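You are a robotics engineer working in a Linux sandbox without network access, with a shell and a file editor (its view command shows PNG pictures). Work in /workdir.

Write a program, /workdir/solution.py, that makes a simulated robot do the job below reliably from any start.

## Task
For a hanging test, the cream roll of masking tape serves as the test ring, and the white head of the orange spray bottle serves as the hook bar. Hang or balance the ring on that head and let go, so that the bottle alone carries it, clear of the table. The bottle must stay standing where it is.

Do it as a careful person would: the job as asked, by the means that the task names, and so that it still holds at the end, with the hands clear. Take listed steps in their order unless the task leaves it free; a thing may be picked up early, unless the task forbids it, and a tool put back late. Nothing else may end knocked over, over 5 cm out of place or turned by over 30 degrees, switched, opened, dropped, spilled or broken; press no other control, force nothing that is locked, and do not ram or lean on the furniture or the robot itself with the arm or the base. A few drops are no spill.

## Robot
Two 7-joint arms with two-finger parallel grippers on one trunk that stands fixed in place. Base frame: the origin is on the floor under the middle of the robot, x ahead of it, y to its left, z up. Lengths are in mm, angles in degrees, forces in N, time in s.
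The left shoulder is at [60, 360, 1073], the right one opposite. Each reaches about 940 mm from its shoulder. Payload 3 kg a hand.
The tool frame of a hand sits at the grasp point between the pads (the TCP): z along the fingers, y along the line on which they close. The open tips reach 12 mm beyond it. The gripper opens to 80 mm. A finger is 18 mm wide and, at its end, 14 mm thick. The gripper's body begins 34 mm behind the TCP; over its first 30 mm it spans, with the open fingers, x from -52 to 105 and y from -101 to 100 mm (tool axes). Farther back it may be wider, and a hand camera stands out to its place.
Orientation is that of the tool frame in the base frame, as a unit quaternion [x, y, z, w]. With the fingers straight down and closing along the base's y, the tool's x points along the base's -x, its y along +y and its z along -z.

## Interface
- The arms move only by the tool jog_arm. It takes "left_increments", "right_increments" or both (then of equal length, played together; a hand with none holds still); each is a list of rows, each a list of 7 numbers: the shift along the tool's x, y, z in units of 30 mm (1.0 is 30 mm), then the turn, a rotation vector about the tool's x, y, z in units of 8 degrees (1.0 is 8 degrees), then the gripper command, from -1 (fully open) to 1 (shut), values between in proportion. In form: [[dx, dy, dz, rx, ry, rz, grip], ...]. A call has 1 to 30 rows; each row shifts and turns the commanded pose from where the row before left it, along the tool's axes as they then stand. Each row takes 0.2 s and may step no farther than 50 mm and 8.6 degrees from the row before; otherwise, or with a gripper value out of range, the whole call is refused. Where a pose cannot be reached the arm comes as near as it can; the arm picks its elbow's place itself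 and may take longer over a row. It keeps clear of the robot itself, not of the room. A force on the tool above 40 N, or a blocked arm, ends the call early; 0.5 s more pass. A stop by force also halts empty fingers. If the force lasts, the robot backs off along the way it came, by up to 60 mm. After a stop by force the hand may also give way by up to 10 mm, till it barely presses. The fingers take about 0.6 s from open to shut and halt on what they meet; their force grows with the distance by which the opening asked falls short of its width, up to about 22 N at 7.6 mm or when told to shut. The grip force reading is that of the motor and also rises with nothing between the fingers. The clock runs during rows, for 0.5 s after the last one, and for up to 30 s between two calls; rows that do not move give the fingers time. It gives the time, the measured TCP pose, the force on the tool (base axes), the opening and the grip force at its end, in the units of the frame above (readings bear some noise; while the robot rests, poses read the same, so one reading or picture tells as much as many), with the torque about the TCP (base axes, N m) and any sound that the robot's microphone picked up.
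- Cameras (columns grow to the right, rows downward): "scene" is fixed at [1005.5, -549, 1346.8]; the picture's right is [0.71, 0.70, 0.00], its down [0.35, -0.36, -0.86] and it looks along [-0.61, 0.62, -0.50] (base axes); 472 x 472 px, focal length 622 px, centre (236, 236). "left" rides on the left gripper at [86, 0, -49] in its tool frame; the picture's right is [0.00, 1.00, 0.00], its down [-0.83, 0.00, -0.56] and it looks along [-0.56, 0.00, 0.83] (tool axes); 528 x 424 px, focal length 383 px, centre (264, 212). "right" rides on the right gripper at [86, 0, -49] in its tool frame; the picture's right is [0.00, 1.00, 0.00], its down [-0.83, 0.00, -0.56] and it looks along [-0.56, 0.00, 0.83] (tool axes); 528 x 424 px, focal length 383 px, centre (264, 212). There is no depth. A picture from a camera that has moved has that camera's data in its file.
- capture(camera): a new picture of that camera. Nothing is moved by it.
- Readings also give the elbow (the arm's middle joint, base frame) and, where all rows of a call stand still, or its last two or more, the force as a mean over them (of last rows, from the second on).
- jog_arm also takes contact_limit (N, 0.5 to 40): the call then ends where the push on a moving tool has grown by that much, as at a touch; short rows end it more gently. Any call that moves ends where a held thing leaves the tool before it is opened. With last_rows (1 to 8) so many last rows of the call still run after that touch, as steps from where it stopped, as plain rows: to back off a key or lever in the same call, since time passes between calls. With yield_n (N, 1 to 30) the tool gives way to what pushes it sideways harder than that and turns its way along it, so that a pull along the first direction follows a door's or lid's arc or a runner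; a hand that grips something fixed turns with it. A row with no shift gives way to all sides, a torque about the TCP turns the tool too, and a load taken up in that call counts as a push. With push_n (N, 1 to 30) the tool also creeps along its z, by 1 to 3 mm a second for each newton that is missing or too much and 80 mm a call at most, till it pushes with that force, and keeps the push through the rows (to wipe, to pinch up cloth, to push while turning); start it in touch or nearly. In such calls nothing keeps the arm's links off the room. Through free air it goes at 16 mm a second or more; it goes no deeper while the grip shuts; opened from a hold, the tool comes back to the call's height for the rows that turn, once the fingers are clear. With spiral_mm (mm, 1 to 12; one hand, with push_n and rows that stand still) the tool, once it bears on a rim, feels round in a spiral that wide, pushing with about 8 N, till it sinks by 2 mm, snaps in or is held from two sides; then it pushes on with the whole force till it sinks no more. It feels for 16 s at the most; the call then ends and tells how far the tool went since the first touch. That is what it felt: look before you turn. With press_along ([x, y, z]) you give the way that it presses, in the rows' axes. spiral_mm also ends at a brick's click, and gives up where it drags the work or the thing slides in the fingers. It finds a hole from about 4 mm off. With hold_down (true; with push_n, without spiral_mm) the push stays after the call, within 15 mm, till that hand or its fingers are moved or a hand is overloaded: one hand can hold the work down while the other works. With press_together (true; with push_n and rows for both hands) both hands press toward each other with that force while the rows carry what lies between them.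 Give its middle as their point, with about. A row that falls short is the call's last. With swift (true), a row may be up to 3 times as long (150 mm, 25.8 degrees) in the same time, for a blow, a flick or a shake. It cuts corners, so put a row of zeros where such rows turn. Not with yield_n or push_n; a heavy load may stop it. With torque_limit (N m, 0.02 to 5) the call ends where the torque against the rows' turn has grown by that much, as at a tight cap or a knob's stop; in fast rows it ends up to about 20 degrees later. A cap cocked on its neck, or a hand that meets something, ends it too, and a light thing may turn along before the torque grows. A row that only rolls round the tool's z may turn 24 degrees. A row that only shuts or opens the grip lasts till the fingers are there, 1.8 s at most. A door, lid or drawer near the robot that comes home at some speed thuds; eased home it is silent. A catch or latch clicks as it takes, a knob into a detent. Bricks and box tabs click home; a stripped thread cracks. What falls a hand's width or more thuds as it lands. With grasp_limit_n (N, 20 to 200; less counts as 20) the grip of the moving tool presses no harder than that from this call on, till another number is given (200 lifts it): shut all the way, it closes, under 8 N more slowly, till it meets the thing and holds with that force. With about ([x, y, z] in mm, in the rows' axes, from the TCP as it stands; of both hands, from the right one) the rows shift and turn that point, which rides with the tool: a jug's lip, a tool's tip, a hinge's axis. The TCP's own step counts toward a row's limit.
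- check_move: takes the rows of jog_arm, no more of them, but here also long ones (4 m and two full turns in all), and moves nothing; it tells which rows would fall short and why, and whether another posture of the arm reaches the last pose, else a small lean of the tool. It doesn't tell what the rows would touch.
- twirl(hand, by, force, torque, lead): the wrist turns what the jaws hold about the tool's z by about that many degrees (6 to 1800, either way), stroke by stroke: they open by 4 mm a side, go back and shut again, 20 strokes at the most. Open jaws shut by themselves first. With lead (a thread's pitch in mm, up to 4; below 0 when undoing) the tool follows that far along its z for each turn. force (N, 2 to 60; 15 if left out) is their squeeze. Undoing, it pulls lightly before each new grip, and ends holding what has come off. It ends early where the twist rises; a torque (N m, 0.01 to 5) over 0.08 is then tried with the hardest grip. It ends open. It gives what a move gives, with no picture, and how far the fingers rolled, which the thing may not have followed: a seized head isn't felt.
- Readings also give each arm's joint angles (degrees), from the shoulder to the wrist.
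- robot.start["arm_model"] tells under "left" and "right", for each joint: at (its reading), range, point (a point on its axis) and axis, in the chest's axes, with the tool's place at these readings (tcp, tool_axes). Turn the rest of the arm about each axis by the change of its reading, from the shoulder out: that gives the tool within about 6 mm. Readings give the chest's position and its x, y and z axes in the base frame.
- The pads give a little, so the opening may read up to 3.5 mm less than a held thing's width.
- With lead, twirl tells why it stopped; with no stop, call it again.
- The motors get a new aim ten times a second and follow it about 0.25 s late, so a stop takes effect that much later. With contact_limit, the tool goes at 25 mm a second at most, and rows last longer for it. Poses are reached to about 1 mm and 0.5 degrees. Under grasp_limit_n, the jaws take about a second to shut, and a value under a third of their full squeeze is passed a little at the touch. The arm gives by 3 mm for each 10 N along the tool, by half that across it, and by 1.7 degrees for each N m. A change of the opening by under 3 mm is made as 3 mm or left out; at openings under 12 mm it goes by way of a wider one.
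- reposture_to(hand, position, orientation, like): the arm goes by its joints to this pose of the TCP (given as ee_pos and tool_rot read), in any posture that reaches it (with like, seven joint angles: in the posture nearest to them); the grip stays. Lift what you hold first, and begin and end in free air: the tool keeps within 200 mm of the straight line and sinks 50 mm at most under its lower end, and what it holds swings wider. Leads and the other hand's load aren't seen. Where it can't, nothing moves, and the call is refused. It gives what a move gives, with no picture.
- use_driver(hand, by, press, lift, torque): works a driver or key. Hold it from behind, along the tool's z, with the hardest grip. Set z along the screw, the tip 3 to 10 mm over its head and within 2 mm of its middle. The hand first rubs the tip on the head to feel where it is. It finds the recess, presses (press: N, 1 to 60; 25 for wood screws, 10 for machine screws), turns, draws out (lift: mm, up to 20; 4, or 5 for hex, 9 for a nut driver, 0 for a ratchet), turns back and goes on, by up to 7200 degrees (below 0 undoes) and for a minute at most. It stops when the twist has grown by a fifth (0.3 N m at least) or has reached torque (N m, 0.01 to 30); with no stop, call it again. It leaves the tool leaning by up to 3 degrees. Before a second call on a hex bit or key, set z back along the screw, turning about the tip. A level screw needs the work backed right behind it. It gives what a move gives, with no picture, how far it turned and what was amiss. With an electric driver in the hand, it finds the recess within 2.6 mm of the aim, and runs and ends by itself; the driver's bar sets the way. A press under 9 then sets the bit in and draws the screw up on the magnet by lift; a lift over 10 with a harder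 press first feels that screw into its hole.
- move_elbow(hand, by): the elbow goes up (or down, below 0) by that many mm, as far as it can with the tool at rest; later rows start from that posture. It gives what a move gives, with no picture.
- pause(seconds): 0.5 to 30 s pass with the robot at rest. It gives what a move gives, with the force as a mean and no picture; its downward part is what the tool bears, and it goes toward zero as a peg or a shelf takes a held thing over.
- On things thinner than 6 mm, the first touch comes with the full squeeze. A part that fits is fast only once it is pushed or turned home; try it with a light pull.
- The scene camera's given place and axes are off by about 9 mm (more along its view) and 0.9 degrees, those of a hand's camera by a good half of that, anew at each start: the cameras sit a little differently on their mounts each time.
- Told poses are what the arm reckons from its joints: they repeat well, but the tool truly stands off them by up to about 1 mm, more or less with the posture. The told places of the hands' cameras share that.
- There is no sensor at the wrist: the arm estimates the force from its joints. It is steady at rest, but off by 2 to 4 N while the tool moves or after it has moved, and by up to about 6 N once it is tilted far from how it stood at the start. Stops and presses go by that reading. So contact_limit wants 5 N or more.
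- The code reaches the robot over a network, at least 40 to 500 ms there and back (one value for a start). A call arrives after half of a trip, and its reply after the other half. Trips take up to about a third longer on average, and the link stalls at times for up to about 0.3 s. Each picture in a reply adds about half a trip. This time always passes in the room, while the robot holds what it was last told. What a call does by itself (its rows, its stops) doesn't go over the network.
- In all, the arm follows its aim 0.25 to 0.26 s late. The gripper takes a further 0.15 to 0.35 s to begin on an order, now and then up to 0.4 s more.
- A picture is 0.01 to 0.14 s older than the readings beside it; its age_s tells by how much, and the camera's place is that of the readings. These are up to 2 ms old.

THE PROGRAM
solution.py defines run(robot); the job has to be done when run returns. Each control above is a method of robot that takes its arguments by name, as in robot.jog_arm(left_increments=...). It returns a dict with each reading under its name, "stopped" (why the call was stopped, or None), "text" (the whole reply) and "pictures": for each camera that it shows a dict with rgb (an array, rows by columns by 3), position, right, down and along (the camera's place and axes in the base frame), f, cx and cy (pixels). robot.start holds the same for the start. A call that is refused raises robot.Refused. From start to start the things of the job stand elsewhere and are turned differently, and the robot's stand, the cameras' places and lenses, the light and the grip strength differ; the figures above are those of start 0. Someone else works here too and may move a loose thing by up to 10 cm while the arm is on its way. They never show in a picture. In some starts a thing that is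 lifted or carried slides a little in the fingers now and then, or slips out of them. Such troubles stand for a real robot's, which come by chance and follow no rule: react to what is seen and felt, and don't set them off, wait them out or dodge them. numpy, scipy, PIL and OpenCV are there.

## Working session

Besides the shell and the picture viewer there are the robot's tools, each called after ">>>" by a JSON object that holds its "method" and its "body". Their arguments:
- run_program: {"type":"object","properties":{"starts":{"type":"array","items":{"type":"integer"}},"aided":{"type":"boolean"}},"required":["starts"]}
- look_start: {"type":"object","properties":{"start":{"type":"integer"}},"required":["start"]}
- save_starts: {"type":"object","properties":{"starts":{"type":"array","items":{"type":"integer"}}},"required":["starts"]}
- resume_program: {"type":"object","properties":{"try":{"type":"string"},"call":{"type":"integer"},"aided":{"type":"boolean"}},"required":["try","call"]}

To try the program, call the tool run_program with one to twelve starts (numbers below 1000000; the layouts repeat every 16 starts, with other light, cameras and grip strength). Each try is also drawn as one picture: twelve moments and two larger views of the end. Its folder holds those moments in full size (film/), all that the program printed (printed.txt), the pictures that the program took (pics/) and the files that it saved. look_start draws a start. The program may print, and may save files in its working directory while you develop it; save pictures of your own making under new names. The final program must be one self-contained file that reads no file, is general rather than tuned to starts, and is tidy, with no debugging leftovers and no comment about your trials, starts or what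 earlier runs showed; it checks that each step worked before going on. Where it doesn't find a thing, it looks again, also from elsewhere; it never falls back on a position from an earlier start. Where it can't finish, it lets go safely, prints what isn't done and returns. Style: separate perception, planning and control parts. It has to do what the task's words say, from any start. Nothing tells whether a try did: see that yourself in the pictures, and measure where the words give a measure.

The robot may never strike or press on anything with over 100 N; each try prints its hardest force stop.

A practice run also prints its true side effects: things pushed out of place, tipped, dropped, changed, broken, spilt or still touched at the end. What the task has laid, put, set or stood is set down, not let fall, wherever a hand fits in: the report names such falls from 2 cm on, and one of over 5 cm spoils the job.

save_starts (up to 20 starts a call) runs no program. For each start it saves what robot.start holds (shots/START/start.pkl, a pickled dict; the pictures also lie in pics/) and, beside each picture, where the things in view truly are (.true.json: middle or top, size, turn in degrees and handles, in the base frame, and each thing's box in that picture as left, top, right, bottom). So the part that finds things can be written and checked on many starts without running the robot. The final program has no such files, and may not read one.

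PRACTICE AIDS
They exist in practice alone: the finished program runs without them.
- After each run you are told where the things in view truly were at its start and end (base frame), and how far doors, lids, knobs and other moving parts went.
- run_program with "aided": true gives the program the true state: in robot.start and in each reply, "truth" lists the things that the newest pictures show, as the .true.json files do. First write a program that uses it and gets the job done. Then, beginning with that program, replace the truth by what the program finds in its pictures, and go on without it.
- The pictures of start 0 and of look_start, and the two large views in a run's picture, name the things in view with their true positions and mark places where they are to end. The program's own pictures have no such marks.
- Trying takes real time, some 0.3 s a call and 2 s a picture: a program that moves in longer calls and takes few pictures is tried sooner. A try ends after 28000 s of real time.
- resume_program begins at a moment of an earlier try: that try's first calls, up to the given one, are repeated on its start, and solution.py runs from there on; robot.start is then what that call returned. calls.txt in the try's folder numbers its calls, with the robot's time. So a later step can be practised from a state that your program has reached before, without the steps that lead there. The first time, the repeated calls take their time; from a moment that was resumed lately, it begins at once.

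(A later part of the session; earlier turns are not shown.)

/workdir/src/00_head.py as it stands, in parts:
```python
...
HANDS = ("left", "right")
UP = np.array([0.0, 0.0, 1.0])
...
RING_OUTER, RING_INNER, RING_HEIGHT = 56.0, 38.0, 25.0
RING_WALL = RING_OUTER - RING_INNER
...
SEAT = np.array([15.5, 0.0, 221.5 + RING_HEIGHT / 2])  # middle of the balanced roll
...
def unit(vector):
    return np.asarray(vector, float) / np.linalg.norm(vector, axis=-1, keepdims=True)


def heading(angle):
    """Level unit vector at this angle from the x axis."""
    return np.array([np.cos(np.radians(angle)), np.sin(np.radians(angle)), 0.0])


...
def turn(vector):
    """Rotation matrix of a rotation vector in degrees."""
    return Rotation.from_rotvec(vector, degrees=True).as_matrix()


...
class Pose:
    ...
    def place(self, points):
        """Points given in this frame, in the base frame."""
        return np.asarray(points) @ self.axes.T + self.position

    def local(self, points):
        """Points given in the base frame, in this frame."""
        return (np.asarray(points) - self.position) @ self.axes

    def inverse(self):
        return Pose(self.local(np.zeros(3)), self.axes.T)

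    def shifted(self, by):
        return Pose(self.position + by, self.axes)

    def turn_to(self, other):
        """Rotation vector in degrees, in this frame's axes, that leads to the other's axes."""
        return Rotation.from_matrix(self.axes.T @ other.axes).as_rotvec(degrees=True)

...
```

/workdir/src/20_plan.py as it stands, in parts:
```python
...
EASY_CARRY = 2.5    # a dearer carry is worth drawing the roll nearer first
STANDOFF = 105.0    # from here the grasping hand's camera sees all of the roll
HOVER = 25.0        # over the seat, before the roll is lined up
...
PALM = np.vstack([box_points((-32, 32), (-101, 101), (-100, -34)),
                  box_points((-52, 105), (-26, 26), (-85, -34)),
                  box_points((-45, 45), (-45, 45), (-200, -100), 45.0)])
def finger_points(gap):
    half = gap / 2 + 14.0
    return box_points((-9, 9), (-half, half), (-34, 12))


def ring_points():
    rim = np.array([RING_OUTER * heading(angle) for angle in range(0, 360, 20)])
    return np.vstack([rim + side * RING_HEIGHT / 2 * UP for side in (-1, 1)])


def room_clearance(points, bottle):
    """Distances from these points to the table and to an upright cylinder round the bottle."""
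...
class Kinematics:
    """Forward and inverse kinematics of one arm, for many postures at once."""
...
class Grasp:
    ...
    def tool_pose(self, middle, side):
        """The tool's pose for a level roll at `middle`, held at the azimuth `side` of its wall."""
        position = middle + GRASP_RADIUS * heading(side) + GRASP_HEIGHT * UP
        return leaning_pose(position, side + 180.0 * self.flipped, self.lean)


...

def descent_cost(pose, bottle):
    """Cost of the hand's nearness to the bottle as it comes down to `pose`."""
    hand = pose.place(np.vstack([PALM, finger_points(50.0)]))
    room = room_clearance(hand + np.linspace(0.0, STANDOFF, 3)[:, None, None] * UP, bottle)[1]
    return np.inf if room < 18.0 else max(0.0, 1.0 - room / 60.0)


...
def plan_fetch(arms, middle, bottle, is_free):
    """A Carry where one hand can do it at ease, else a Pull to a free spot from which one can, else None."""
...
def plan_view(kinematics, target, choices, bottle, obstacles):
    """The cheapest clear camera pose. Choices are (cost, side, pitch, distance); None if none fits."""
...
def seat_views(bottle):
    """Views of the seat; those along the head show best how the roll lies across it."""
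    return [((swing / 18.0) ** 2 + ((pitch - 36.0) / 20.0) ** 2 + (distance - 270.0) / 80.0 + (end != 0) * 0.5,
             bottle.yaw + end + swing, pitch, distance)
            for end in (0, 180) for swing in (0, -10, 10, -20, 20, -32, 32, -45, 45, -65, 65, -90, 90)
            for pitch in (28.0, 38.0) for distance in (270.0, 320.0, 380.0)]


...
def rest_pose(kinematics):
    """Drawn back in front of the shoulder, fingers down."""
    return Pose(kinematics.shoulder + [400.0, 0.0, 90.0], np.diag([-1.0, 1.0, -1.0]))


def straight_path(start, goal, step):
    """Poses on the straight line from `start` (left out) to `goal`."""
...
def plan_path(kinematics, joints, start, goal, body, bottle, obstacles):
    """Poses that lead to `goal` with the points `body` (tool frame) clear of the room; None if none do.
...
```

```bash
cd /workdir; cat > src/30_control.py <<'E'
# ---------------------------------------------------------------- control

GAP_OPEN, GAP_READY, GAP_LOOSE, GAP_SHUT = 80.0, 46.0, 31.0, 0.0
TOUCH = 6.0  # N


class Setback(Exception):
    """A step went wrong in a way that a new attempt may put right."""


class Failure(Exception):
    """The job cannot be finished."""


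class Arm:
    """Moves one arm by jog rows and tells its latest readings."""

    def __init__(self, robot, hand, readings):
        self.robot, self.hand, self.readings = robot, hand, readings
        self.kinematics = Kinematics(robot.start, hand)
        self.opening = GAP_OPEN
        self.load = None  # the roll's pose in the tool frame, while it is held

    def read(self, name):
        return self.readings[f"{self.hand}_{name}"]

    @property
    def pose(self):
        return Pose(np.array(self.read("ee_pos")), Rotation.from_quat(self.read("tool_rot")).as_matrix())

    @property
    def outline(self):
        return self.kinematics.outline(self.read("joint angles"))

    @property
    def holds_wall(self):
        return self.opening == GAP_SHUT and abs(self.read("finger_gap") - RING_WALL) < 6.0

    def jog(self, rows, **limits):
        """Play rows of (shift, turn); returns why they were stopped, or None."""
        grip = 1.0 - 2.0 * self.opening / GAP_OPEN
        rows = [[*map(float, shift / 30.0), *map(float, twist / 8.0), grip] for shift, twist in rows]
        for first in range(0, len(rows), 30):
            reply = self.robot.jog_arm(**{f"{self.hand}_increments": rows[first:first + 30]}, **limits)
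            self.readings.update(reply)
            if self.load is not None and not self.holds_wall:
                self.load = None
                raise Setback("the roll slipped out of the fingers")
            if reply["stopped"]:
                return reply["stopped"]
        return None

    def follow(self, poses, **limits):
        steps = zip([self.pose] + poses, poses)
        return self.jog([(a.local(b.position), a.turn_to(b)) for a, b in steps], **limits)

    def is_at(self, goal, slack=3.0):
        return (np.linalg.norm(goal.position - self.pose.position) < slack
                and np.linalg.norm(self.pose.turn_to(goal)) < slack)

    def move(self, goal, step=20.0, **limits):
        """Straight to `goal`, which has to be reached."""
        stopped = self.follow(straight_path(self.pose, goal, step), **limits)
        if stopped or not self.is_at(goal, 5.0):
            raise Setback(f"the {self.hand} hand fell short: {stopped or 'out of reach'}")

    def feel(self, goal, step=4.0):
        """Slowly toward `goal`; tells whether a touch ended the move."""
        return self.follow(straight_path(self.pose, goal, step), contact_limit=TOUCH) is not None

    def rise(self, height, step=15.0):
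        self.follow(straight_path(self.pose, self.pose.shifted(height * UP), step))

    def set_opening(self, opening):
        self.opening, self.load = opening, None
        self.jog([(np.zeros(3), np.zeros(3))])


class Job:
    """Finds, fetches and balances the roll, checking each step."""

    ATTEMPTS = 8

    def __init__(self, robot):
        self.robot = robot
        readings = dict(robot.start)
        self.arms = {hand: Arm(robot, hand, readings) for hand in HANDS}
        self.kinematics = {hand: arm.kinematics for hand, arm in self.arms.items()}
        self.bottle = None

    def other(self, arm):
        return next(other for other in self.arms.values() if other is not arm)

    def look(self, camera):
        return View(self.robot.capture(camera=camera)["pictures"][camera])

    # -- moving about

    def travel(self, arm, goal):
        """Through free air to `goal`, clear of table, bottle and the other arm."""
        body = [PALM, finger_points(arm.opening)] + ([arm.load.place(ring_points())] if arm.load else [])
        for _ in range(2):
            path = plan_path(arm.kinematics, arm.read("joint angles"), arm.pose, goal, np.vstack(body),
                             self.bottle, [self.other(arm).outline])
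            if path is None:
                raise Setback(f"there is no clear way for the {arm.hand} hand")
            stopped = arm.follow(path)
            if stopped:
                raise Setback(f"the {arm.hand} hand was stopped: {stopped}")
            if arm.is_at(goal):
                return
        raise Setback(f"the {arm.hand} hand fell short")

    def park(self, arm):
        if not arm.is_at(rest_pose(arm.kinematics), 10.0):
            self.travel(arm, rest_pose(arm.kinematics))

    # -- fetching

    def come_over(self, arm, goal, middle):
        """Bring the hand over `goal`, a pose at the roll, and return where its camera sees the roll."""
        self.park(self.other(arm))
        self.travel(arm, goal.shifted(STANDOFF * UP))
        return self.sight_ring(arm, middle)

    def pull_nearer(self, pull, middle):
        arm = self.arms[pull.hand]
        arm.opening = GAP_SHUT
        shift = self.come_over(arm, pull.start, middle) - middle
        start = pull.start.shifted(shift)
        arm.move(start.shifted(35.0 * UP))
        if arm.feel(start):
            raise Setback("the fingers met something over the roll's hole")
        arm.move(start.shifted(pull.shift), 8.0, contact_limit=15.0)
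        arm.move(arm.pose.shifted(-8.0 * unit(pull.shift)))
        arm.rise(STANDOFF)

    def pick(self, carry, middle):
        arm = self.arms[carry.hand]
        arm.opening = GAP_READY
        middle = self.come_over(arm, carry.grasp.tool_pose(middle, carry.pick_side), middle)
        goal = carry.grasp.tool_pose(middle, carry.pick_side)
        arm.move(goal.shifted(35.0 * UP))
        touched = arm.feel(goal.shifted(-20.0 * UP))
        tips = arm.pose.place(finger_points(GAP_READY))[:, 2].min()
        if not touched or abs(tips - (middle[2] - RING_HEIGHT / 2)) > 12.0:
            raise Setback("the fingers did not find the table beside the roll's wall")
        middle = np.array([middle[0], middle[1], tips + RING_HEIGHT / 2])
        arm.move(carry.grasp.tool_pose(middle, carry.pick_side))
        arm.set_opening(GAP_SHUT)
        if not arm.holds_wall:
            raise Setback("the fingers missed the roll's wall")
        arm.load = arm.pose.inverse() @ Pose(middle)
        self.bottle = self.bottle.shifted((tips - self.bottle.position[2]) * UP)
        arm.rise(45.0)
E
cat > dev/aided.py <<'E'
    # aided stand-ins
    def truth(self):
        self.T.update({t['name']:t for t in self.robot.capture(camera='scene')['truth']}) ; return self.T
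    def sight_ring(self, arm, middle):
        self.snap(arm.hand,'over'); m=np.array(self.T['masking tape']['centre']); m[2]=762.5
        print('ring over',m,'expected',middle)
        if np.linalg.norm(m-middle)>20: raise Setback('moved')
        return m
    def snap(self,cam,tag):
        r=self.robot.capture(camera=cam); self.T.update({t['name']:t for t in r['truth']})
        self.log.append(dict(tag=tag,cam=cam,pic=r['pictures'][cam],truth=dict(self.T),read={k:v for k,v in self.arms['left'].readings.items() if k not in('pictures','arm_model')}))
    def get(self):
        b=self.T['small spray bottle']; yaw=b['yaw']+180
        self.bottle=Pose(np.array([*b['centre'][:2],750.])-8.5*heading(yaw),turn([0,0,yaw]))
        return np.array(self.T['masking tape']['centre'])
    def say(self,n):
        a=self.T['masking tape']; print('##',n,self.arms['left'].readings['time'],np.round(self.bottle.local(a['centre'])-SEAT,1),a['tilt'],self.T['small spray bottle']['centre'])
    def do(self):
        self.T={t['name']:t for t in self.robot.start['truth']}; self.log=[]
        for k in range(5):
            try:
                m=self.get(); m[2]=762.5
                plan=plan_fetch(self.kinematics,m,self.bottle,lambda p:True); print(m,plan)
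                if plan is None: return
                if isinstance(plan,Pull):
                    self.pull_nearer(plan,m); self.snap(plan.hand,'pulled'); continue
                self.pick(plan,m); arm=self.arms[plan.hand]; eye=self.other(arm)
                print('table',self.bottle.position,'gap',arm.read('finger_gap'),arm.read('joint angles'))
                self.snap(arm.hand,'held')
                seat=plan.grasp.tool_pose(self.bottle.place(SEAT),plan.seat_side)
                self.travel(arm,seat.shifted(HOVER*UP))
                view=plan_view(eye.kinematics,self.bottle.place([10,0,165]),seat_views(self.bottle),self.bottle,[arm.outline])
                eye.opening=GAP_OPEN; self.travel(eye,view); print(arm.read('joint angles'),eye.read('joint angles'))
                self.snap(eye.hand,'hover'); self.get(); self.say('hover'); self.snap('scene','hover'); self.snap(arm.hand,'heldhover')
                off=self.bottle.place(SEAT)+HOVER*UP-self.T['masking tape']['centre']
                seat=arm.pose.shifted(off-HOVER*UP)
                arm.move(seat.shifted(6*UP)); self.snap(eye.hand,'near'); self.say('near')
                t=arm.feel(seat.shifted(-4*UP),2.0); self.snap(eye.hand,'touch'); self.say(f'touch {t}')
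                arm.set_opening(GAP_LOOSE); self.snap(eye.hand,'loose'); self.say('loose')
                arm.rise(60,10); self.park(arm); self.snap(eye.hand,'end'); self.say('end'); self.snap('scene','end')
                return
            except Setback as e:
                print('SETBACK',e,self.arms['left'].readings['text'][-300:])
                for arm in self.arms.values():
                    if arm.pose.position[2]<850: arm.set_opening(GAP_READY); arm.rise(100)
                self.robot.pause(seconds=2)
                self.snap('scene','setback'); self.snap('left','setback'); self.snap('right','setback'); print(self.T['masking tape'])
def run(robot):
    import pickle
    job=Job(robot)
    try: job.do()
    finally: pickle.dump(job.log,open('log.pkl','wb'))
E
cat src/00_head.py src/20_plan.py src/30_control.py dev/aided.py > solution.py
```

```text
(no output)
```

>>> {"method": "run_program", "body": {"starts": [1,2,3,5], "aided": true}}

```text
start 1: the program ran to its end; ended at 73 s after 34 calls; force stops 0; side effects: none; picture: runs/008_start1/film.png
truly, at the start (base frame, mm): masking tape middle [900.0, 50.0, 762.0], turned -90.0 degrees; small spray bottle middle [885.0, -142.0, 862.0], turned -90.0 degrees; small spray bottle trigger middle [885.0, -111.0, 930.0], turned to -0.0 degrees (shut 0.0, open 20.0)
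truly, at the end (base frame, mm): masking tape middle [885.0, -136.0, 984.0], turned -55.0 degrees; small spray bottle middle [885.0, -142.0, 862.0], turned -90.0 degrees; small spray bottle trigger middle [885.0, -111.0, 930.0], turned to -0.0 degrees (shut 0.0, open 20.0)
truly, parts that move: small spray bottle trigger turns from 0 (shut) to 20 (open) degrees: -0 at the start, -0 to -0 on the way, -0 at the end; left notepad cover turns from 0 (shut) to 182 (open) degrees: -0 at the start, -0 to -0 on the way, -0 at the end; right notepad cover turns from 0 (shut) to 182 (open) degrees: -0 at the start, -0 to -0 on the way, -0 at the end
[900.   50.  762.5] Pull(cost=np.float64(3.52280670949624), hand='left', start=Pose(position=array([882.17426339,  56.57594969, 777.5       ]), axes=array([[ 0.697216  , -0.34610262,  0.6277761 ],
       [-0.25720437, -0.93819666, -0.23158785],
       [ 0.66913061,  0.        , -0.74314483]])), shift=array([-123.92230851,  -15.03122649,    0.        ]))
ring over [900.   50.  762.5] expected [900.   50.  762.5]
[783.   32.  762.5] Carry(cost=np.float64(2.4604318119546225), hand='right', grasp=Grasp(flipped=False, lean=-20), pick_side=120, seat_side=160.0)
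ring over [783.   32.  762.5] expected [783.   32.  762.5]
table [ 885.         -150.5         750.07616609] gap 18.6 [26.1, 61.6, 8.1, 67.1, -12.1, 31.9, 8.0]
[2.4, 53.6, 22.6, 51.4, -1.9, 65.7, -54.9] [17.0, 46.7, 9.7, 71.8, 44.5, 22.6, -148.1]
## hover 60.8 [ 3. -1. 26.] 0 [885.0, -142.0, 862.0]
## near 62.1 [-1.  0.  7.] 0 [885.0, -142.0, 862.0]
## touch True 64.2 [0. 0. 1.] 0 [885.0, -142.0, 862.0]
## loose 65.9 [-1.  0.  0.] 1 [885.0, -142.0, 862.0]
## end 72.3 [-1.  0.  0.] 1 [885.0, -142.0, 862.0]

start 2: the program ran to its end; ended at 52 s after 36 calls; force stops 0; side effects: none; picture: runs/008_start2/film.png
truly, at the start (base frame, mm): masking tape middle [800.0, 150.0, 762.0], turned -90.0 degrees; small spray bottle middle [785.0, -42.0, 862.0], turned -90.0 degrees; small spray bottle trigger middle [785.0, -11.0, 930.0], turned to -0.0 degrees (shut 0.0, open 20.0)
truly, at the end (base frame, mm): masking tape middle [785.0, -36.0, 984.0], turned -131.0 degrees; small spray bottle middle [785.0, -42.0, 862.0], turned -90.0 degrees; small spray bottle trigger middle [785.0, -11.0, 930.0], turned to -0.0 degrees (shut 0.0, open 20.0)
truly, parts that move: small spray bottle trigger turns from 0 (shut) to 20 (open) degrees: -0 at the start, -0 to -0 on the way, -0 at the end; left notepad cover turns from 0 (shut) to 182 (open) degrees: -0 at the start, -0 to -0 on the way, -0 at the end; right notepad cover turns from 0 (shut) to 182 (open) degrees: -0 at the start, -0 to -0 on the way, -0 at the end
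[800.  150.  762.5] Carry(cost=np.float64(0.7011811498500093), hand='left', grasp=Grasp(flipped=True, lean=-10), pick_side=210, seat_side=180.0)
ring over [800.  150.  762.5] expected [800.  150.  762.5]
SETBACK the fingers missed the roll's wall nger_gap: 79.9
right_grasp_force: 0.1
right_joint angles: [6.0, -28.9, -4.9, 133.7, -2.5, 75.0, 2.1]
right_elbow: [-19.0, -375.0, 1389.0]
left joints allow a turn about the tool's z of: [190.0, -190.0]
chest position: [0.2, 0.0, 1072.9]
chest axes: [[1.0, 0.0, 0.0], [0.0, 1.0, 0.0], [0.0, 0.0, 1.0]]
{'name': 'masking tape', 'centre': [881.0, 199.0, 762.0], 'size': [112.0, 112.0, 25.0], 'yaw': -100.0, 'tilt': 0, 'foot_top_z': [750.0, 775.0]}
[881.  199.  762.5] Carry(cost=np.float64(0.8292224948097116), hand='left', grasp=Grasp(flipped=True, lean=-10), pick_side=210, seat_side=180.0)
ring over [881.  199.  762.5] expected [881.  199.  762.5]
table [785.         -50.5        749.62194905] gap 17.1 [5.6, 63.7, 10.9, 59.1, -2.4, 50.7, -48.8]
[17.8, 48.4, 18.6, 57.1, -5.5, 71.2, -58.6] [6.9, 36.1, 1.4, 74.2, 28.7, 68.1, -92.3]
## hover 40.0 [-1.  0. 25.] 1 [785.0, -42.0, 862.0]
## near 41.4 [0. 0. 6.] 1 [785.0, -42.0, 862.0]
## touch False 43.2 [0. 0. 0.] 1 [785.0, -42.0, 862.0]
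## loose 44.7 [-1.  0.  0.] 1 [785.0, -42.0, 862.0]
## end 51.5 [-1.  0.  0.] 1 [785.0, -42.0, 862.0]

start 3: the program ran to its end; ended at 83 s after 48 calls; force stops 0; side effects: none; picture: runs/008_start3/film.png
truly, at the start (base frame, mm): masking tape middle [850.0, 100.0, 762.0], turned -90.0 degrees; small spray bottle middle [835.0, -92.0, 862.0], turned -90.0 degrees; small spray bottle trigger middle [835.0, -61.0, 930.0], turned to -0.0 degrees (shut 0.0, open 20.0)
truly, at the end (base frame, mm): masking tape middle [836.0, -86.0, 984.0], turned -82.0 degrees; small spray bottle middle [835.0, -91.0, 862.0], turned -90.0 degrees; small spray bottle trigger middle [835.0, -61.0, 930.0], turned to -0.0 degrees (shut 0.0, open 20.0)
truly, parts that move: small spray bottle trigger turns from 0 (shut) to 20 (open) degrees: -0 at the start, -0 to -0 on the way, -0 at the end; left notepad cover turns from 0 (shut) to 182 (open) degrees: -0 at the start, -0 to -0 on the way, -0 at the end; right notepad cover turns from 0 (shut) to 182 (open) degrees: -0 at the start, -0 to -0 on the way, -0 at the end
[850.  100.  762.5] Pull(cost=np.float64(0.8939415602876633), hand='left', start=Pose(position=array([844.16988521, 105.47811661, 777.5       ]), axes=array([[-0.70393231,  0.68476458,  0.18861809],
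       [ 0.66143179,  0.72876435, -0.17723011],
       [-0.25881905,  0.        , -0.96592583]])), shift=array([-85.4415647 , -17.03149376,   0.        ]))
ring over [850.  100.  762.5] expected [850.  100.  762.5]
[782.   90.  762.5] Carry(cost=np.float64(1.6674424529902272), hand='right', grasp=Grasp(flipped=False, lean=-10), pick_side=165, seat_side=170.0)
ring over [782.   90.  762.5] expected [782.   90.  762.5]
SETBACK the roll slipped out of the fingers _elbow: [340.1, -194.9, 1106.1]
right joints allow a turn about the tool's z of: [170.0, -180.0]
chest position: [-0.0, 0.0, 1072.9]
chest axes: [[1.0, 0.0, 0.0], [0.0, 1.0, 0.0], [0.0, 0.0, 1.0]]
stopped in row 3 (right hand): the held thing left the tool; the commanded pose is now the measured one
{'name': 'masking tape', 'centre': [773.0, 94.0, 762.0], 'size': [112.0, 112.0, 25.0], 'yaw': -86.0, 'tilt': 0, 'foot_top_z': [750.0, 775.0]}
[773.   94.  762.5] Carry(cost=np.float64(1.2352231860080056), hand='right', grasp=Grasp(flipped=False, lean=-10), pick_side=165, seat_side=170.0)
ring over [773.   94.  762.5] expected [773.   94.  762.5]
table [ 835.         -100.5         750.23523603] gap 16.7 [27.6, 67.5, 11.8, 52.2, -4.7, 53.3, -40.8]
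[11.2, 46.4, 13.7, 59.6, -1.2, 69.8, -59.2] [9.6, 39.8, 13.4, 76.4, 22.6, 40.1, -107.0]
## hover 68.6 [ 0.  1. 26.] 0 [835.0, -92.0, 862.0]
## near 70.7 [-1. -1.  6.] 0 [835.0, -92.0, 862.0]
## touch True 72.9 [-1. -1.  0.] 0 [835.0, -91.0, 862.0]
## loose 74.6 [-1. -1.  0.] 1 [835.0, -91.0, 862.0]
## end 82.1 [-1. -1.  0.] 1 [835.0, -91.0, 862.0]

start 5: the program ran to its end; ended at 66 s after 36 calls; force stops 0; side effects: none; picture: runs/008_start5/film.png
truly, at the start (base frame, mm): masking tape middle [750.0, 50.0, 762.0], turned -90.0 degrees; small spray bottle middle [735.0, -142.0, 862.0], turned -90.0 degrees; small spray bottle trigger middle [735.0, -111.0, 930.0], turned to -0.0 degrees (shut 0.0, open 20.0)
truly, at the end (base frame, mm): masking tape middle [735.0, -136.0, 984.0], turned 45.0 degrees; small spray bottle middle [735.0, -142.0, 862.0], turned -90.0 degrees; small spray bottle trigger middle [735.0, -111.0, 930.0], turned to -0.0 degrees (shut 0.0, open 20.0)
truly, parts that move: small spray bottle trigger turns from 0 (shut) to 20 (open) degrees: -0 at the start, -0 to -0 on the way, -0 at the end; left notepad cover turns from 0 (shut) to 182 (open) degrees: -0 at the start, -0 to -0 on the way, -0 at the end
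[750.   50.  762.5] Carry(cost=np.float64(0.2948249402232138), hand='right', grasp=Grasp(flipped=False, lean=0), pick_side=150, seat_side=180.0)
ring over [750.   50.  762.5] expected [750.   50.  762.5]
SETBACK the fingers missed the roll's wall _gap: 0.0
right_grasp_force: 25.0
right_joint angles: [27.0, 69.4, 12.5, 53.3, -13.5, 58.6, -21.4]
right_elbow: [340.9, -197.0, 1109.1]
right joints allow a turn about the tool's z of: [150.0, -200.0]
chest position: [0.0, -0.1, 1073.0]
chest axes: [[1.0, 0.0, 0.0], [0.0, 1.0, 0.0], [0.0, 0.0, 1.0]]
{'name': 'masking tape', 'centre': [683.0, -15.0, 762.0], 'size': [112.0, 112.0, 25.0], 'yaw': -90.0, 'tilt': 0, 'foot_top_z': [750.0, 775.0]}
[683.  -15.  762.5] Carry(cost=np.float64(0.47946357106404874), hand='right', grasp=Grasp(flipped=False, lean=0), pick_side=45, seat_side=180.0)
ring over [683.  -15.  762.5] expected [683.  -15.  762.5]
table [ 735.         -150.5         750.66523924] gap 15.6 [31.7, 56.4, -2.6, 69.3, 2.5, 54.3, 74.0]
[5.9, 24.4, 16.0, 94.2, -7.2, 62.5, -66.3] [14.1, 46.5, 12.9, 58.6, 19.0, 70.3, -83.4]
## hover 51.6 [ 0.  0. 24.] 0 [735.0, -142.0, 862.0]
## near 53.8 [0. 0. 7.] 0 [735.0, -142.0, 862.0]
## touch True 56.5 [0. 0. 0.] 0 [735.0, -142.0, 862.0]
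## loose 58.3 [-1.  0.  0.] 1 [735.0, -142.0, 862.0]
## end 64.5 [-1.  0.  0.] 1 [735.0, -142.0, 862.0]
```

```bash
cd /workdir; cat > dev/logsheet.py <<'E'
import pickle,sys,numpy as np
from PIL import Image,ImageDraw
out=sys.argv[1]; tags=sys.argv[2].split(','); runs=sys.argv[3:]
W,H=396,318
im=Image.new('RGB',(W*len(tags),H*len(runs)))
for j,r in enumerate(runs):
    L=pickle.load(open(f'runs/{r}/log.pkl','rb'))
    for i,t in enumerate(tags):
        e=[x for x in L if x['tag']==t and x['cam']!='scene']
        if e:
            p=Image.fromarray(e[-1]['pic']['rgb']).rotate(180).resize((W,H)); ImageDraw.Draw(p).text((3,H-12),r+' '+t,fill=(0,255,0)); im.paste(p,(W*i,H*j))
im.save(out)
E
python3 dev/logsheet.py dev/a.png over,hover,touch,end 008_start1 008_start2 008_start3 008_start5
```

```text
(no output)
```

View /workdir/dev/a.png

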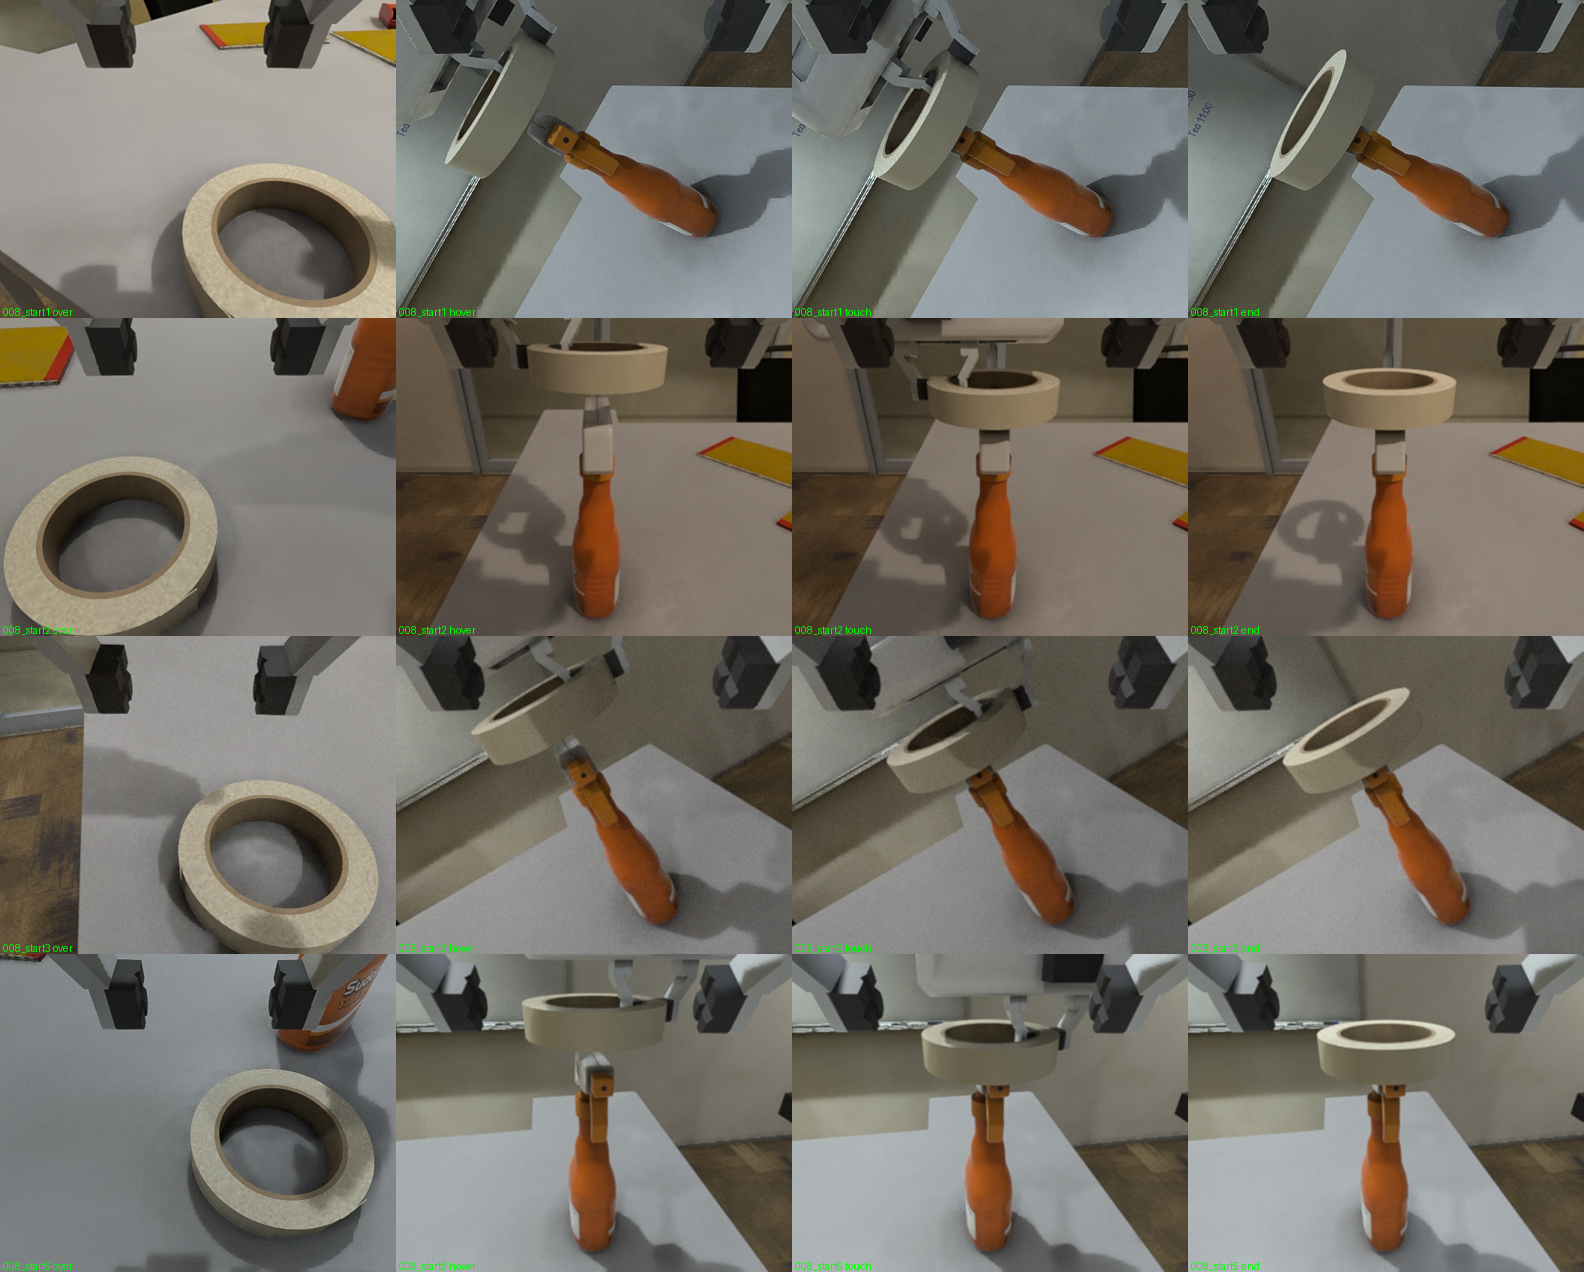

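```bash
cd /workdir; python3 - <<'E'
s=open('src/20_plan.py').read()
s=s.replace("((pitch - 36.0) / 20.0) ** 2","((pitch - 47.0) / 12.0) ** 2").replace("for pitch in (28.0, 38.0)","for pitch in (41.0, 47.0)")
s=s.replace('''def descent_cost(pose, bottle):''','''def standoff(pose):
    """The pose drawn back along its fingers."""
    return pose.shifted(-STANDOFF * pose.axes[:, 2])


def descent_cost(pose, bottle):''')
s=s.replace("room_clearance(hand + np.linspace(0.0, STANDOFF, 3)[:, None, None] * UP, bottle)[1]","room_clearance(np.linspace(hand, hand + standoff(pose).position - pose.position, 3), bottle)[1]")
s=s.replace("STANDOFF = 105.0 ","STANDOFF = 115.0 ")
open('src/20_plan.py','w').write(s)
s=open('src/30_control.py').read()
s=s.replace("goal.shifted(STANDOFF * UP)","standoff(goal)")
open('src/30_control.py','w').write(s)
s=open('dev/aided.py').read()
s=s.replace("[10,0,165]","[15,0,200]").replace("; print(m,plan)","; print(m,type(plan).__name__,plan.hand,getattr(plan,'grasp',''))").replace(",self.arms['left'].readings['text'][-300:]",",self.arms['left'].readings['time']").replace("print(self.T['masking tape'])","print(self.T['masking tape']['centre'],self.T['masking tape']['tilt'])")
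s=s.replace("        print('ring over',m,'expected',middle)\n","").replace("; print(arm.read('joint angles'),eye.read('joint angles'))","").replace(",arm.read('joint angles'))",")")
s=s.replace("; self.say('near')","").replace("; self.say('loose')","").replace("; self.snap(arm.hand,'heldhover')","")
open('dev/aided.py','w').write(s)
E
cat src/00_head.py src/20_plan.py src/30_control.py dev/aided.py > solution.py
```

```text
(no output)
```

>>> {"method": "run_program", "body": {"starts": [17,4,6,7,8,9,10,11,12,13,14,15], "aided": true}}

```text
start 17: the program ran to its end; ended at 75 s after 35 calls; force stops 0; side effects: none; picture: runs/009_start17/film.png
truly, at the start (base frame, mm): masking tape middle [900.0, 50.0, 762.0], turned -90.0 degrees; small spray bottle middle [885.0, -142.0, 862.0], turned -90.0 degrees; small spray bottle trigger middle [885.0, -111.0, 930.0], turned to -0.0 degrees (shut 0.0, open 20.0)
truly, at the end (base frame, mm): masking tape middle [885.0, -136.0, 984.0], turned -65.0 degrees; small spray bottle middle [885.0, -142.0, 862.0], turned -90.0 degrees; small spray bottle trigger middle [885.0, -111.0, 930.0], turned to -0.0 degrees (shut 0.0, open 20.0)
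truly, parts that move: small spray bottle trigger turns from 0 (shut) to 20 (open) degrees: -0 at the start, -0 to -0 on the way, -0 at the end; left notepad cover turns from 0 (shut) to 182 (open) degrees: -0 at the start, -0 to -0 on the way, -0 at the end; right notepad cover turns from 0 (shut) to 182 (open) degrees: -0 at the start, -0 to -0 on the way, -0 at the end
[900.   50.  762.5] Pull left 
[784.   34.  762.5] Carry right Grasp(flipped=False, lean=-20)
table [ 885.         -150.5         750.43146618] gap 15.8
## hover 64.1 [ 2.  1. 26.] 0 [885.0, -142.0, 862.0]
## touch True 67.2 [-1.  0.  0.] 0 [885.0, -142.0, 862.0]
## end 74.6 [-1.  0.  0.] 1 [885.0, -142.0, 862.0]

start 4: the program ran to its end; ended at 50 s after 33 calls; force stops 1, the hardest at 40 N; side effects: none; picture: runs/009_start4/film.png
truly, at the start (base frame, mm): masking tape middle [800.0, 150.0, 762.0], turned -90.0 degrees; small spray bottle middle [785.0, -42.0, 862.0], turned -90.0 degrees; small spray bottle trigger middle [785.0, -11.0, 930.0], turned to -0.0 degrees (shut 0.0, open 20.0)
truly, at the end (base frame, mm): masking tape middle [786.0, -35.0, 984.0], turned -152.0 degrees; small spray bottle middle [785.0, -42.0, 862.0], turned -90.0 degrees; small spray bottle trigger middle [785.0, -11.0, 930.0], turned to -0.0 degrees (shut 0.0, open 20.0)
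truly, parts that move: small spray bottle trigger turns from 0 (shut) to 20 (open) degrees: -0 at the start, -0 to -0 on the way, -0 at the end
[800.  150.  762.5] Carry left Grasp(flipped=True, lean=-10)
SETBACK the fingers did not find the table beside the roll's wall 10.1
[714.0, 160.0, 762.0] 0
[714.  160.  762.5] Carry left Grasp(flipped=True, lean=-10)
table [785.         -50.5        750.06858887] gap 18.8
## hover 37.6 [ 1.  2. 25.] 2 [785.0, -42.0, 862.0]
## touch True 41.2 [ 0. -1.  2.] 1 [785.0, -42.0, 862.0]
## end 49.7 [ 0. -1.  0.] 1 [785.0, -42.0, 862.0]

start 6: the program ran to its end; ended at 40 s after 24 calls; force stops 0; side effects: none; picture: runs/009_start6/film.png
truly, at the start (base frame, mm): masking tape middle [750.0, 100.0, 762.0], turned -90.0 degrees; small spray bottle middle [735.0, -92.0, 862.0], turned -90.0 degrees; small spray bottle trigger middle [735.0, -61.0, 930.0], turned to -0.0 degrees (shut 0.0, open 20.0)
truly, at the end (base frame, mm): masking tape middle [735.0, -85.0, 984.0], turned -130.0 degrees; small spray bottle middle [735.0, -92.0, 862.0], turned -90.0 degrees; small spray bottle trigger middle [735.0, -61.0, 930.0], turned to -0.0 degrees (shut 0.0, open 20.0)
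truly, parts that move: small spray bottle trigger turns from 0 (shut) to 20 (open) degrees: -0 at the start, -0 to -0 on the way, -0 at the end
[750.  100.  762.5] Carry left Grasp(flipped=True, lean=0)
table [ 735.         -100.5         750.53985375] gap 18.6
## hover 24.9 [ 0.  0. 25.] 1 [735.0, -92.0, 862.0]
## touch True 28.9 [0. 0. 0.] 1 [735.0, -92.0, 862.0]
## end 38.8 [0. 0. 0.] 1 [735.0, -92.0, 862.0]

start 7: the program ran to its end; ended at 49 s after 35 calls; force stops 0; side effects: none; picture: runs/009_start7/film.png
truly, at the start (base frame, mm): masking tape middle [750.0, 200.0, 762.0], turned -90.0 degrees; small spray bottle middle [735.0, 8.0, 862.0], turned -90.0 degrees; small spray bottle trigger middle [735.0, 39.0, 930.0], turned to -0.0 degrees (shut 0.0, open 20.0)
truly, at the end (base frame, mm): masking tape middle [737.0, 14.0, 984.0], turned -76.0 degrees; small spray bottle middle [735.0, 9.0, 862.0], turned -90.0 degrees; small spray bottle trigger middle [735.0, 39.0, 930.0], turned to -0.0 degrees (shut 0.0, open 20.0)
truly, parts that move: small spray bottle trigger turns from 0 (shut) to 20 (open) degrees: -0 at the start, -0 to -0 on the way, -0 at the end; right notepad cover turns from 0 (shut) to 182 (open) degrees: -0 at the start, -0 to -0 on the way, -0 at the end
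[750.  200.  762.5] Carry left Grasp(flipped=True, lean=0)
SETBACK the fingers missed the roll's wall 13.8
[809.0, 154.0, 762.0] 0
[809.  154.  762.5] Carry left Grasp(flipped=True, lean=0)
table [ 7.35000000e+02 -5.00000000e-01  7.50561052e+02] gap 16.1
## hover 38.8 [ 1.  1. 26.] 1 [735.0, 8.0, 862.0]
## touch True 41.8 [ 0. -1.  1.] 1 [735.0, 9.0, 862.0]
## end 49.0 [-1. -2.  0.] 2 [735.0, 9.0, 862.0]

start 8: the program ran to its end; ended at 37 s after 23 calls; force stops 0; side effects: none; picture: runs/009_start8/film.png
truly, at the start (base frame, mm): masking tape middle [750.0, 100.0, 762.0], turned -90.0 degrees; small spray bottle middle [735.0, -92.0, 862.0], turned -90.0 degrees; small spray bottle trigger middle [735.0, -61.0, 930.0], turned to -0.0 degrees (shut 0.0, open 20.0)
truly, at the end (base frame, mm): masking tape middle [735.0, -86.0, 984.0], turned -129.0 degrees; small spray bottle middle [735.0, -92.0, 862.0], turned -90.0 degrees; small spray bottle trigger middle [735.0, -61.0, 930.0], turned to -0.0 degrees (shut 0.0, open 20.0)
truly, parts that move: small spray bottle trigger turns from 0 (shut) to 20 (open) degrees: -0 at the start, -0 to -0 on the way, -0 at the end
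[750.  100.  762.5] Carry left Grasp(flipped=True, lean=0)
table [ 735.         -100.5         750.62687963] gap 18.4
## hover 24.6 [ 0.  1. 25.] 1 [735.0, -92.0, 862.0]
## touch False 27.8 [-1.  0.  0.] 1 [735.0, -92.0, 862.0]
## end 36.3 [-1.  0.  0.] 1 [735.0, -92.0, 862.0]

start 9: the program ran to its end; ended at 32 s after 23 calls; force stops 0; side effects: none; picture: runs/009_start9/film.png
truly, at the start (base frame, mm): masking tape middle [700.0, 150.0, 762.0], turned -90.0 degrees; small spray bottle middle [685.0, -42.0, 862.0], turned -90.0 degrees; small spray bottle trigger middle [685.0, -11.0, 930.0], turned to -0.0 degrees (shut 0.0, open 20.0)
truly, at the end (base frame, mm): masking tape middle [686.0, -35.0, 984.0], turned -120.0 degrees; small spray bottle middle [685.0, -41.0, 862.0], turned -90.0 degrees; small spray bottle trigger middle [685.0, -11.0, 930.0], turned to -0.0 degrees (shut 0.0, open 20.0)
truly, parts that move: small spray bottle trigger turns from 0 (shut) to 20 (open) degrees: -0 at the start, -0 to -0 on the way, -0 at the end
[700.  150.  762.5] Carry left Grasp(flipped=True, lean=0)
table [685.         -50.5        750.59237148] gap 18.5
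## hover 22.0 [ 0.  1. 25.] 0 [685.0, -42.0, 862.0]
## touch True 25.0 [ 0. -1.  0.] 1 [685.0, -41.0, 862.0]
## end 32.3 [ 0. -1.  0.] 1 [685.0, -41.0, 862.0]

start 10: the program ran to its end; ended at 34 s after 23 calls; force stops 0; side effects: none; picture: runs/009_start10/film.png
truly, at the start (base frame, mm): masking tape middle [750.0, 100.0, 762.0], turned -90.0 degrees; small spray bottle middle [735.0, -92.0, 862.0], turned -90.0 degrees; small spray bottle trigger middle [735.0, -61.0, 930.0], turned to -0.0 degrees (shut 0.0, open 20.0)
truly, at the end (base frame, mm): masking tape middle [735.0, -86.0, 984.0], turned -130.0 degrees; small spray bottle middle [735.0, -92.0, 862.0], turned -90.0 degrees; small spray bottle trigger middle [735.0, -61.0, 930.0], turned to -0.0 degrees (shut 0.0, open 20.0)
truly, parts that move: small spray bottle trigger turns from 0 (shut) to 20 (open) degrees: -0 at the start, -0 to -0 on the way, -0 at the end
[750.  100.  762.5] Carry left Grasp(flipped=True, lean=0)
table [ 735.         -100.5         749.92688181] gap 18.4
## hover 23.2 [ 0.  1. 25.] 1 [735.0, -92.0, 862.0]
## touch True 26.3 [-1.  0.  0.] 1 [735.0, -92.0, 862.0]
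## end 33.9 [-1.  0.  0.] 1 [735.0, -92.0, 862.0]

start 11: the program ran to its end; ended at 110 s after 58 calls; force stops 0; side effects: none; picture: runs/009_start11/film.png
truly, at the start (base frame, mm): masking tape middle [850.0, 0.0, 762.0], turned -90.0 degrees; small spray bottle middle [835.0, -192.0, 862.0], turned -90.0 degrees; small spray bottle trigger middle [835.0, -161.0, 930.0], turned to -0.0 degrees (shut 0.0, open 20.0)
truly, at the end (base frame, mm): masking tape middle [749.0, -29.0, 762.0], turned -57.0 degrees; small spray bottle middle [835.0, -192.0, 862.0], turned -90.0 degrees; small spray bottle trigger middle [835.0, -161.0, 930.0], turned to -0.0 degrees (shut 0.0, open 20.0)
truly, parts that move: small spray bottle trigger turns from 0 (shut) to 20 (open) degrees: -0 at the start, -0 to -0 on the way, -0 at the end; left notepad cover turns from 0 (shut) to 182 (open) degrees: -0 at the start, -0 to -0 on the way, -0 at the end; right notepad cover turns from 0 (shut) to 182 (open) degrees: -0 at the start, -0 to -0 on the way, -0 at the end
[850.    0.  762.5] Pull left 
[816.  -83.  762.5] Pull right 
[768.  -39.  762.5] Carry right Grasp(flipped=False, lean=0)
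table [ 835.         -200.5         749.23030111] gap 16.0
SETBACK the roll slipped out of the fingers 68.2
[774.0, -49.0, 762.0] 0
[774.  -49.  762.5] Carry right Grasp(flipped=False, lean=0)
table [ 835.         -200.5         749.52744164] gap 18.6
SETBACK the roll slipped out of the fingers 86.7
[748.0, -30.0, 762.0] 0
[748.  -30.  762.5] Carry right Grasp(flipped=False, lean=0)
SETBACK the roll slipped out of the fingers 102.7
[749.0, -29.0, 762.0] 0

start 12: the program ran to its end; ended at 41 s after 23 calls; force stops 0; side effects: none; picture: runs/009_start12/film.png
truly, at the start (base frame, mm): masking tape middle [750.0, 50.0, 762.0], turned -90.0 degrees; small spray bottle middle [735.0, -142.0, 862.0], turned -90.0 degrees; small spray bottle trigger middle [735.0, -111.0, 930.0], turned to -0.0 degrees (shut 0.0, open 20.0)
truly, at the end (base frame, mm): masking tape middle [735.0, -135.0, 984.0], turned -58.0 degrees; small spray bottle middle [735.0, -142.0, 862.0], turned -90.0 degrees; small spray bottle trigger middle [735.0, -111.0, 930.0], turned to -0.0 degrees (shut 0.0, open 20.0)
truly, parts that move: small spray bottle trigger turns from 0 (shut) to 20 (open) degrees: -0 at the start, -0 to -0 on the way, -0 at the end; left notepad cover turns from 0 (shut) to 182 (open) degrees: -0 at the start, -0 to -0 on the way, -0 at the end
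[750.   50.  762.5] Carry right Grasp(flipped=False, lean=0)
table [ 735.         -150.5         750.24731812] gap 18.6
## hover 28.9 [ 2.  1. 26.] 1 [735.0, -142.0, 862.0]
## touch True 33.0 [1. 0. 1.] 0 [735.0, -142.0, 862.0]
## end 40.6 [0. 0. 0.] 1 [735.0, -142.0, 862.0]

start 13: the program ran to its end; ended at 54 s after 36 calls; force stops 0; side effects: none; picture: runs/009_start13/film.png
truly, at the start (base frame, mm): masking tape middle [700.0, 50.0, 762.0], turned -90.0 degrees; small spray bottle middle [685.0, -142.0, 862.0], turned -90.0 degrees; small spray bottle trigger middle [685.0, -111.0, 930.0], turned to -0.0 degrees (shut 0.0, open 20.0)
truly, at the end (base frame, mm): masking tape middle [684.0, -135.0, 984.0], turned -20.0 degrees; small spray bottle middle [685.0, -141.0, 862.0], turned -90.0 degrees; small spray bottle trigger middle [685.0, -111.0, 930.0], turned to -0.0 degrees (shut 0.0, open 20.0)
truly, parts that move: small spray bottle trigger turns from 0 (shut) to 20 (open) degrees: -0 at the start, -0 to -0 on the way, -0 at the end; left notepad cover turns from 0 (shut) to 182 (open) degrees: -0 at the start, -0 to -0 on the way, -0 at the end
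[700.   50.  762.5] Carry right Grasp(flipped=False, lean=0)
SETBACK the roll slipped out of the fingers 16.7
[693.0, 48.0, 762.0] 0
[693.   48.  762.5] Carry right Grasp(flipped=False, lean=0)
table [ 685.         -150.5         749.62689556] gap 17.5
## hover 43.2 [ 0.  1. 24.] 1 [685.0, -142.0, 862.0]
## touch True 46.8 [1. 0. 0.] 1 [685.0, -141.0, 862.0]
## end 54.0 [0. 1. 0.] 1 [685.0, -141.0, 862.0]

start 14: the program ran to its end; ended at 126 s after 67 calls; force stops 0; side effects: none; picture: runs/009_start14/film.png
truly, at the start (base frame, mm): masking tape middle [850.0, 50.0, 762.0], turned -90.0 degrees; small spray bottle middle [835.0, -142.0, 862.0], turned -90.0 degrees; small spray bottle trigger middle [835.0, -111.0, 930.0], turned to -0.0 degrees (shut 0.0, open 20.0)
truly, at the end (base frame, mm): masking tape middle [834.0, -135.0, 984.0], turned -87.0 degrees; small spray bottle middle [835.0, -142.0, 862.0], turned -90.0 degrees; small spray bottle trigger middle [835.0, -111.0, 930.0], turned to -0.0 degrees (shut 0.0, open 20.0)
truly, parts that move: small spray bottle trigger turns from 0 (shut) to 20 (open) degrees: -0 at the start, -0 to -0 on the way, -0 at the end; left notepad cover turns from 0 (shut) to 182 (open) degrees: -0 at the start, -0 to -0 on the way, -0 at the end; right notepad cover turns from 0 (shut) to 182 (open) degrees: -0 at the start, -0 to -0 on the way, -0 at the end
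[850.   50.  762.5] Pull left 
[784.   40.  762.5] Carry right Grasp(flipped=False, lean=0)
SETBACK the roll slipped out of the fingers 38.1
[783.0, 40.0, 762.0] 0
[783.   40.  762.5] Carry right Grasp(flipped=False, lean=0)
SETBACK the fingers missed the roll's wall 53.2
[863.0, 16.0, 762.0] 0
[863.   16.  762.5] Pull left 
[799.    8.  762.5] Carry right Grasp(flipped=True, lean=0)
table [ 835.  -150.5  750.3] gap 17.5
## hover 115.8 [ 1.  0. 25.] 0 [835.0, -142.0, 862.0]
## touch True 118.9 [0. 1. 0.] 1 [835.0, -142.0, 862.0]
## end 125.7 [0. 1. 0.] 1 [835.0, -142.0, 862.0]

start 15: the program ran to its end; ended at 138 s after 75 calls; force stops 0; side effects: none; picture: runs/009_start15/film.png
truly, at the start (base frame, mm): masking tape middle [700.0, 50.0, 762.0], turned -90.0 degrees; small spray bottle middle [685.0, -142.0, 862.0], turned -90.0 degrees; small spray bottle trigger middle [685.0, -111.0, 930.0], turned to -0.0 degrees (shut 0.0, open 20.0)
truly, at the end (base frame, mm): masking tape middle [685.0, -134.0, 984.0], turned -59.0 degrees; small spray bottle middle [685.0, -141.0, 862.0], turned -90.0 degrees; small spray bottle trigger middle [685.0, -111.0, 930.0], turned to -0.0 degrees (shut 0.0, open 20.0)
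truly, parts that move: small spray bottle trigger turns from 0 (shut) to 20 (open) degrees: -0 at the start, -0 to -0 on the way, -0 at the end; left notepad cover turns from 0 (shut) to 182 (open) degrees: -0 at the start, -0 to -0 on the way, -0 at the end
[700.   50.  762.5] Carry right Grasp(flipped=False, lean=0)
SETBACK the roll slipped out of the fingers 19.8
[699.0, 49.0, 762.0] 0
[699.   49.  762.5] Carry right Grasp(flipped=False, lean=0)
SETBACK the roll slipped out of the fingers 43.2
[699.0, 49.0, 762.0] 0
[699.   49.  762.5] Carry right Grasp(flipped=False, lean=0)
table [ 685.         -150.5         750.19669928] gap 18.3
SETBACK the roll slipped out of the fingers 69.2
[619.0, 157.0, 762.0] 0
[619.  157.  762.5] Carry right Grasp(flipped=True, lean=0)
SETBACK the roll slipped out of the fingers 87.6
[619.0, 157.0, 762.0] 0
[619.  157.  762.5] Carry right Grasp(flipped=True, lean=0)
table [ 685.         -150.5         750.22478905] gap 18.6
## hover 121.1 [-1. -1. 24.] 0 [685.0, -142.0, 862.0]
## touch True 127.0 [0. 0. 0.] 1 [685.0, -141.0, 862.0]
## end 136.3 [1. 0. 0.] 1 [685.0, -141.0, 862.0]
```

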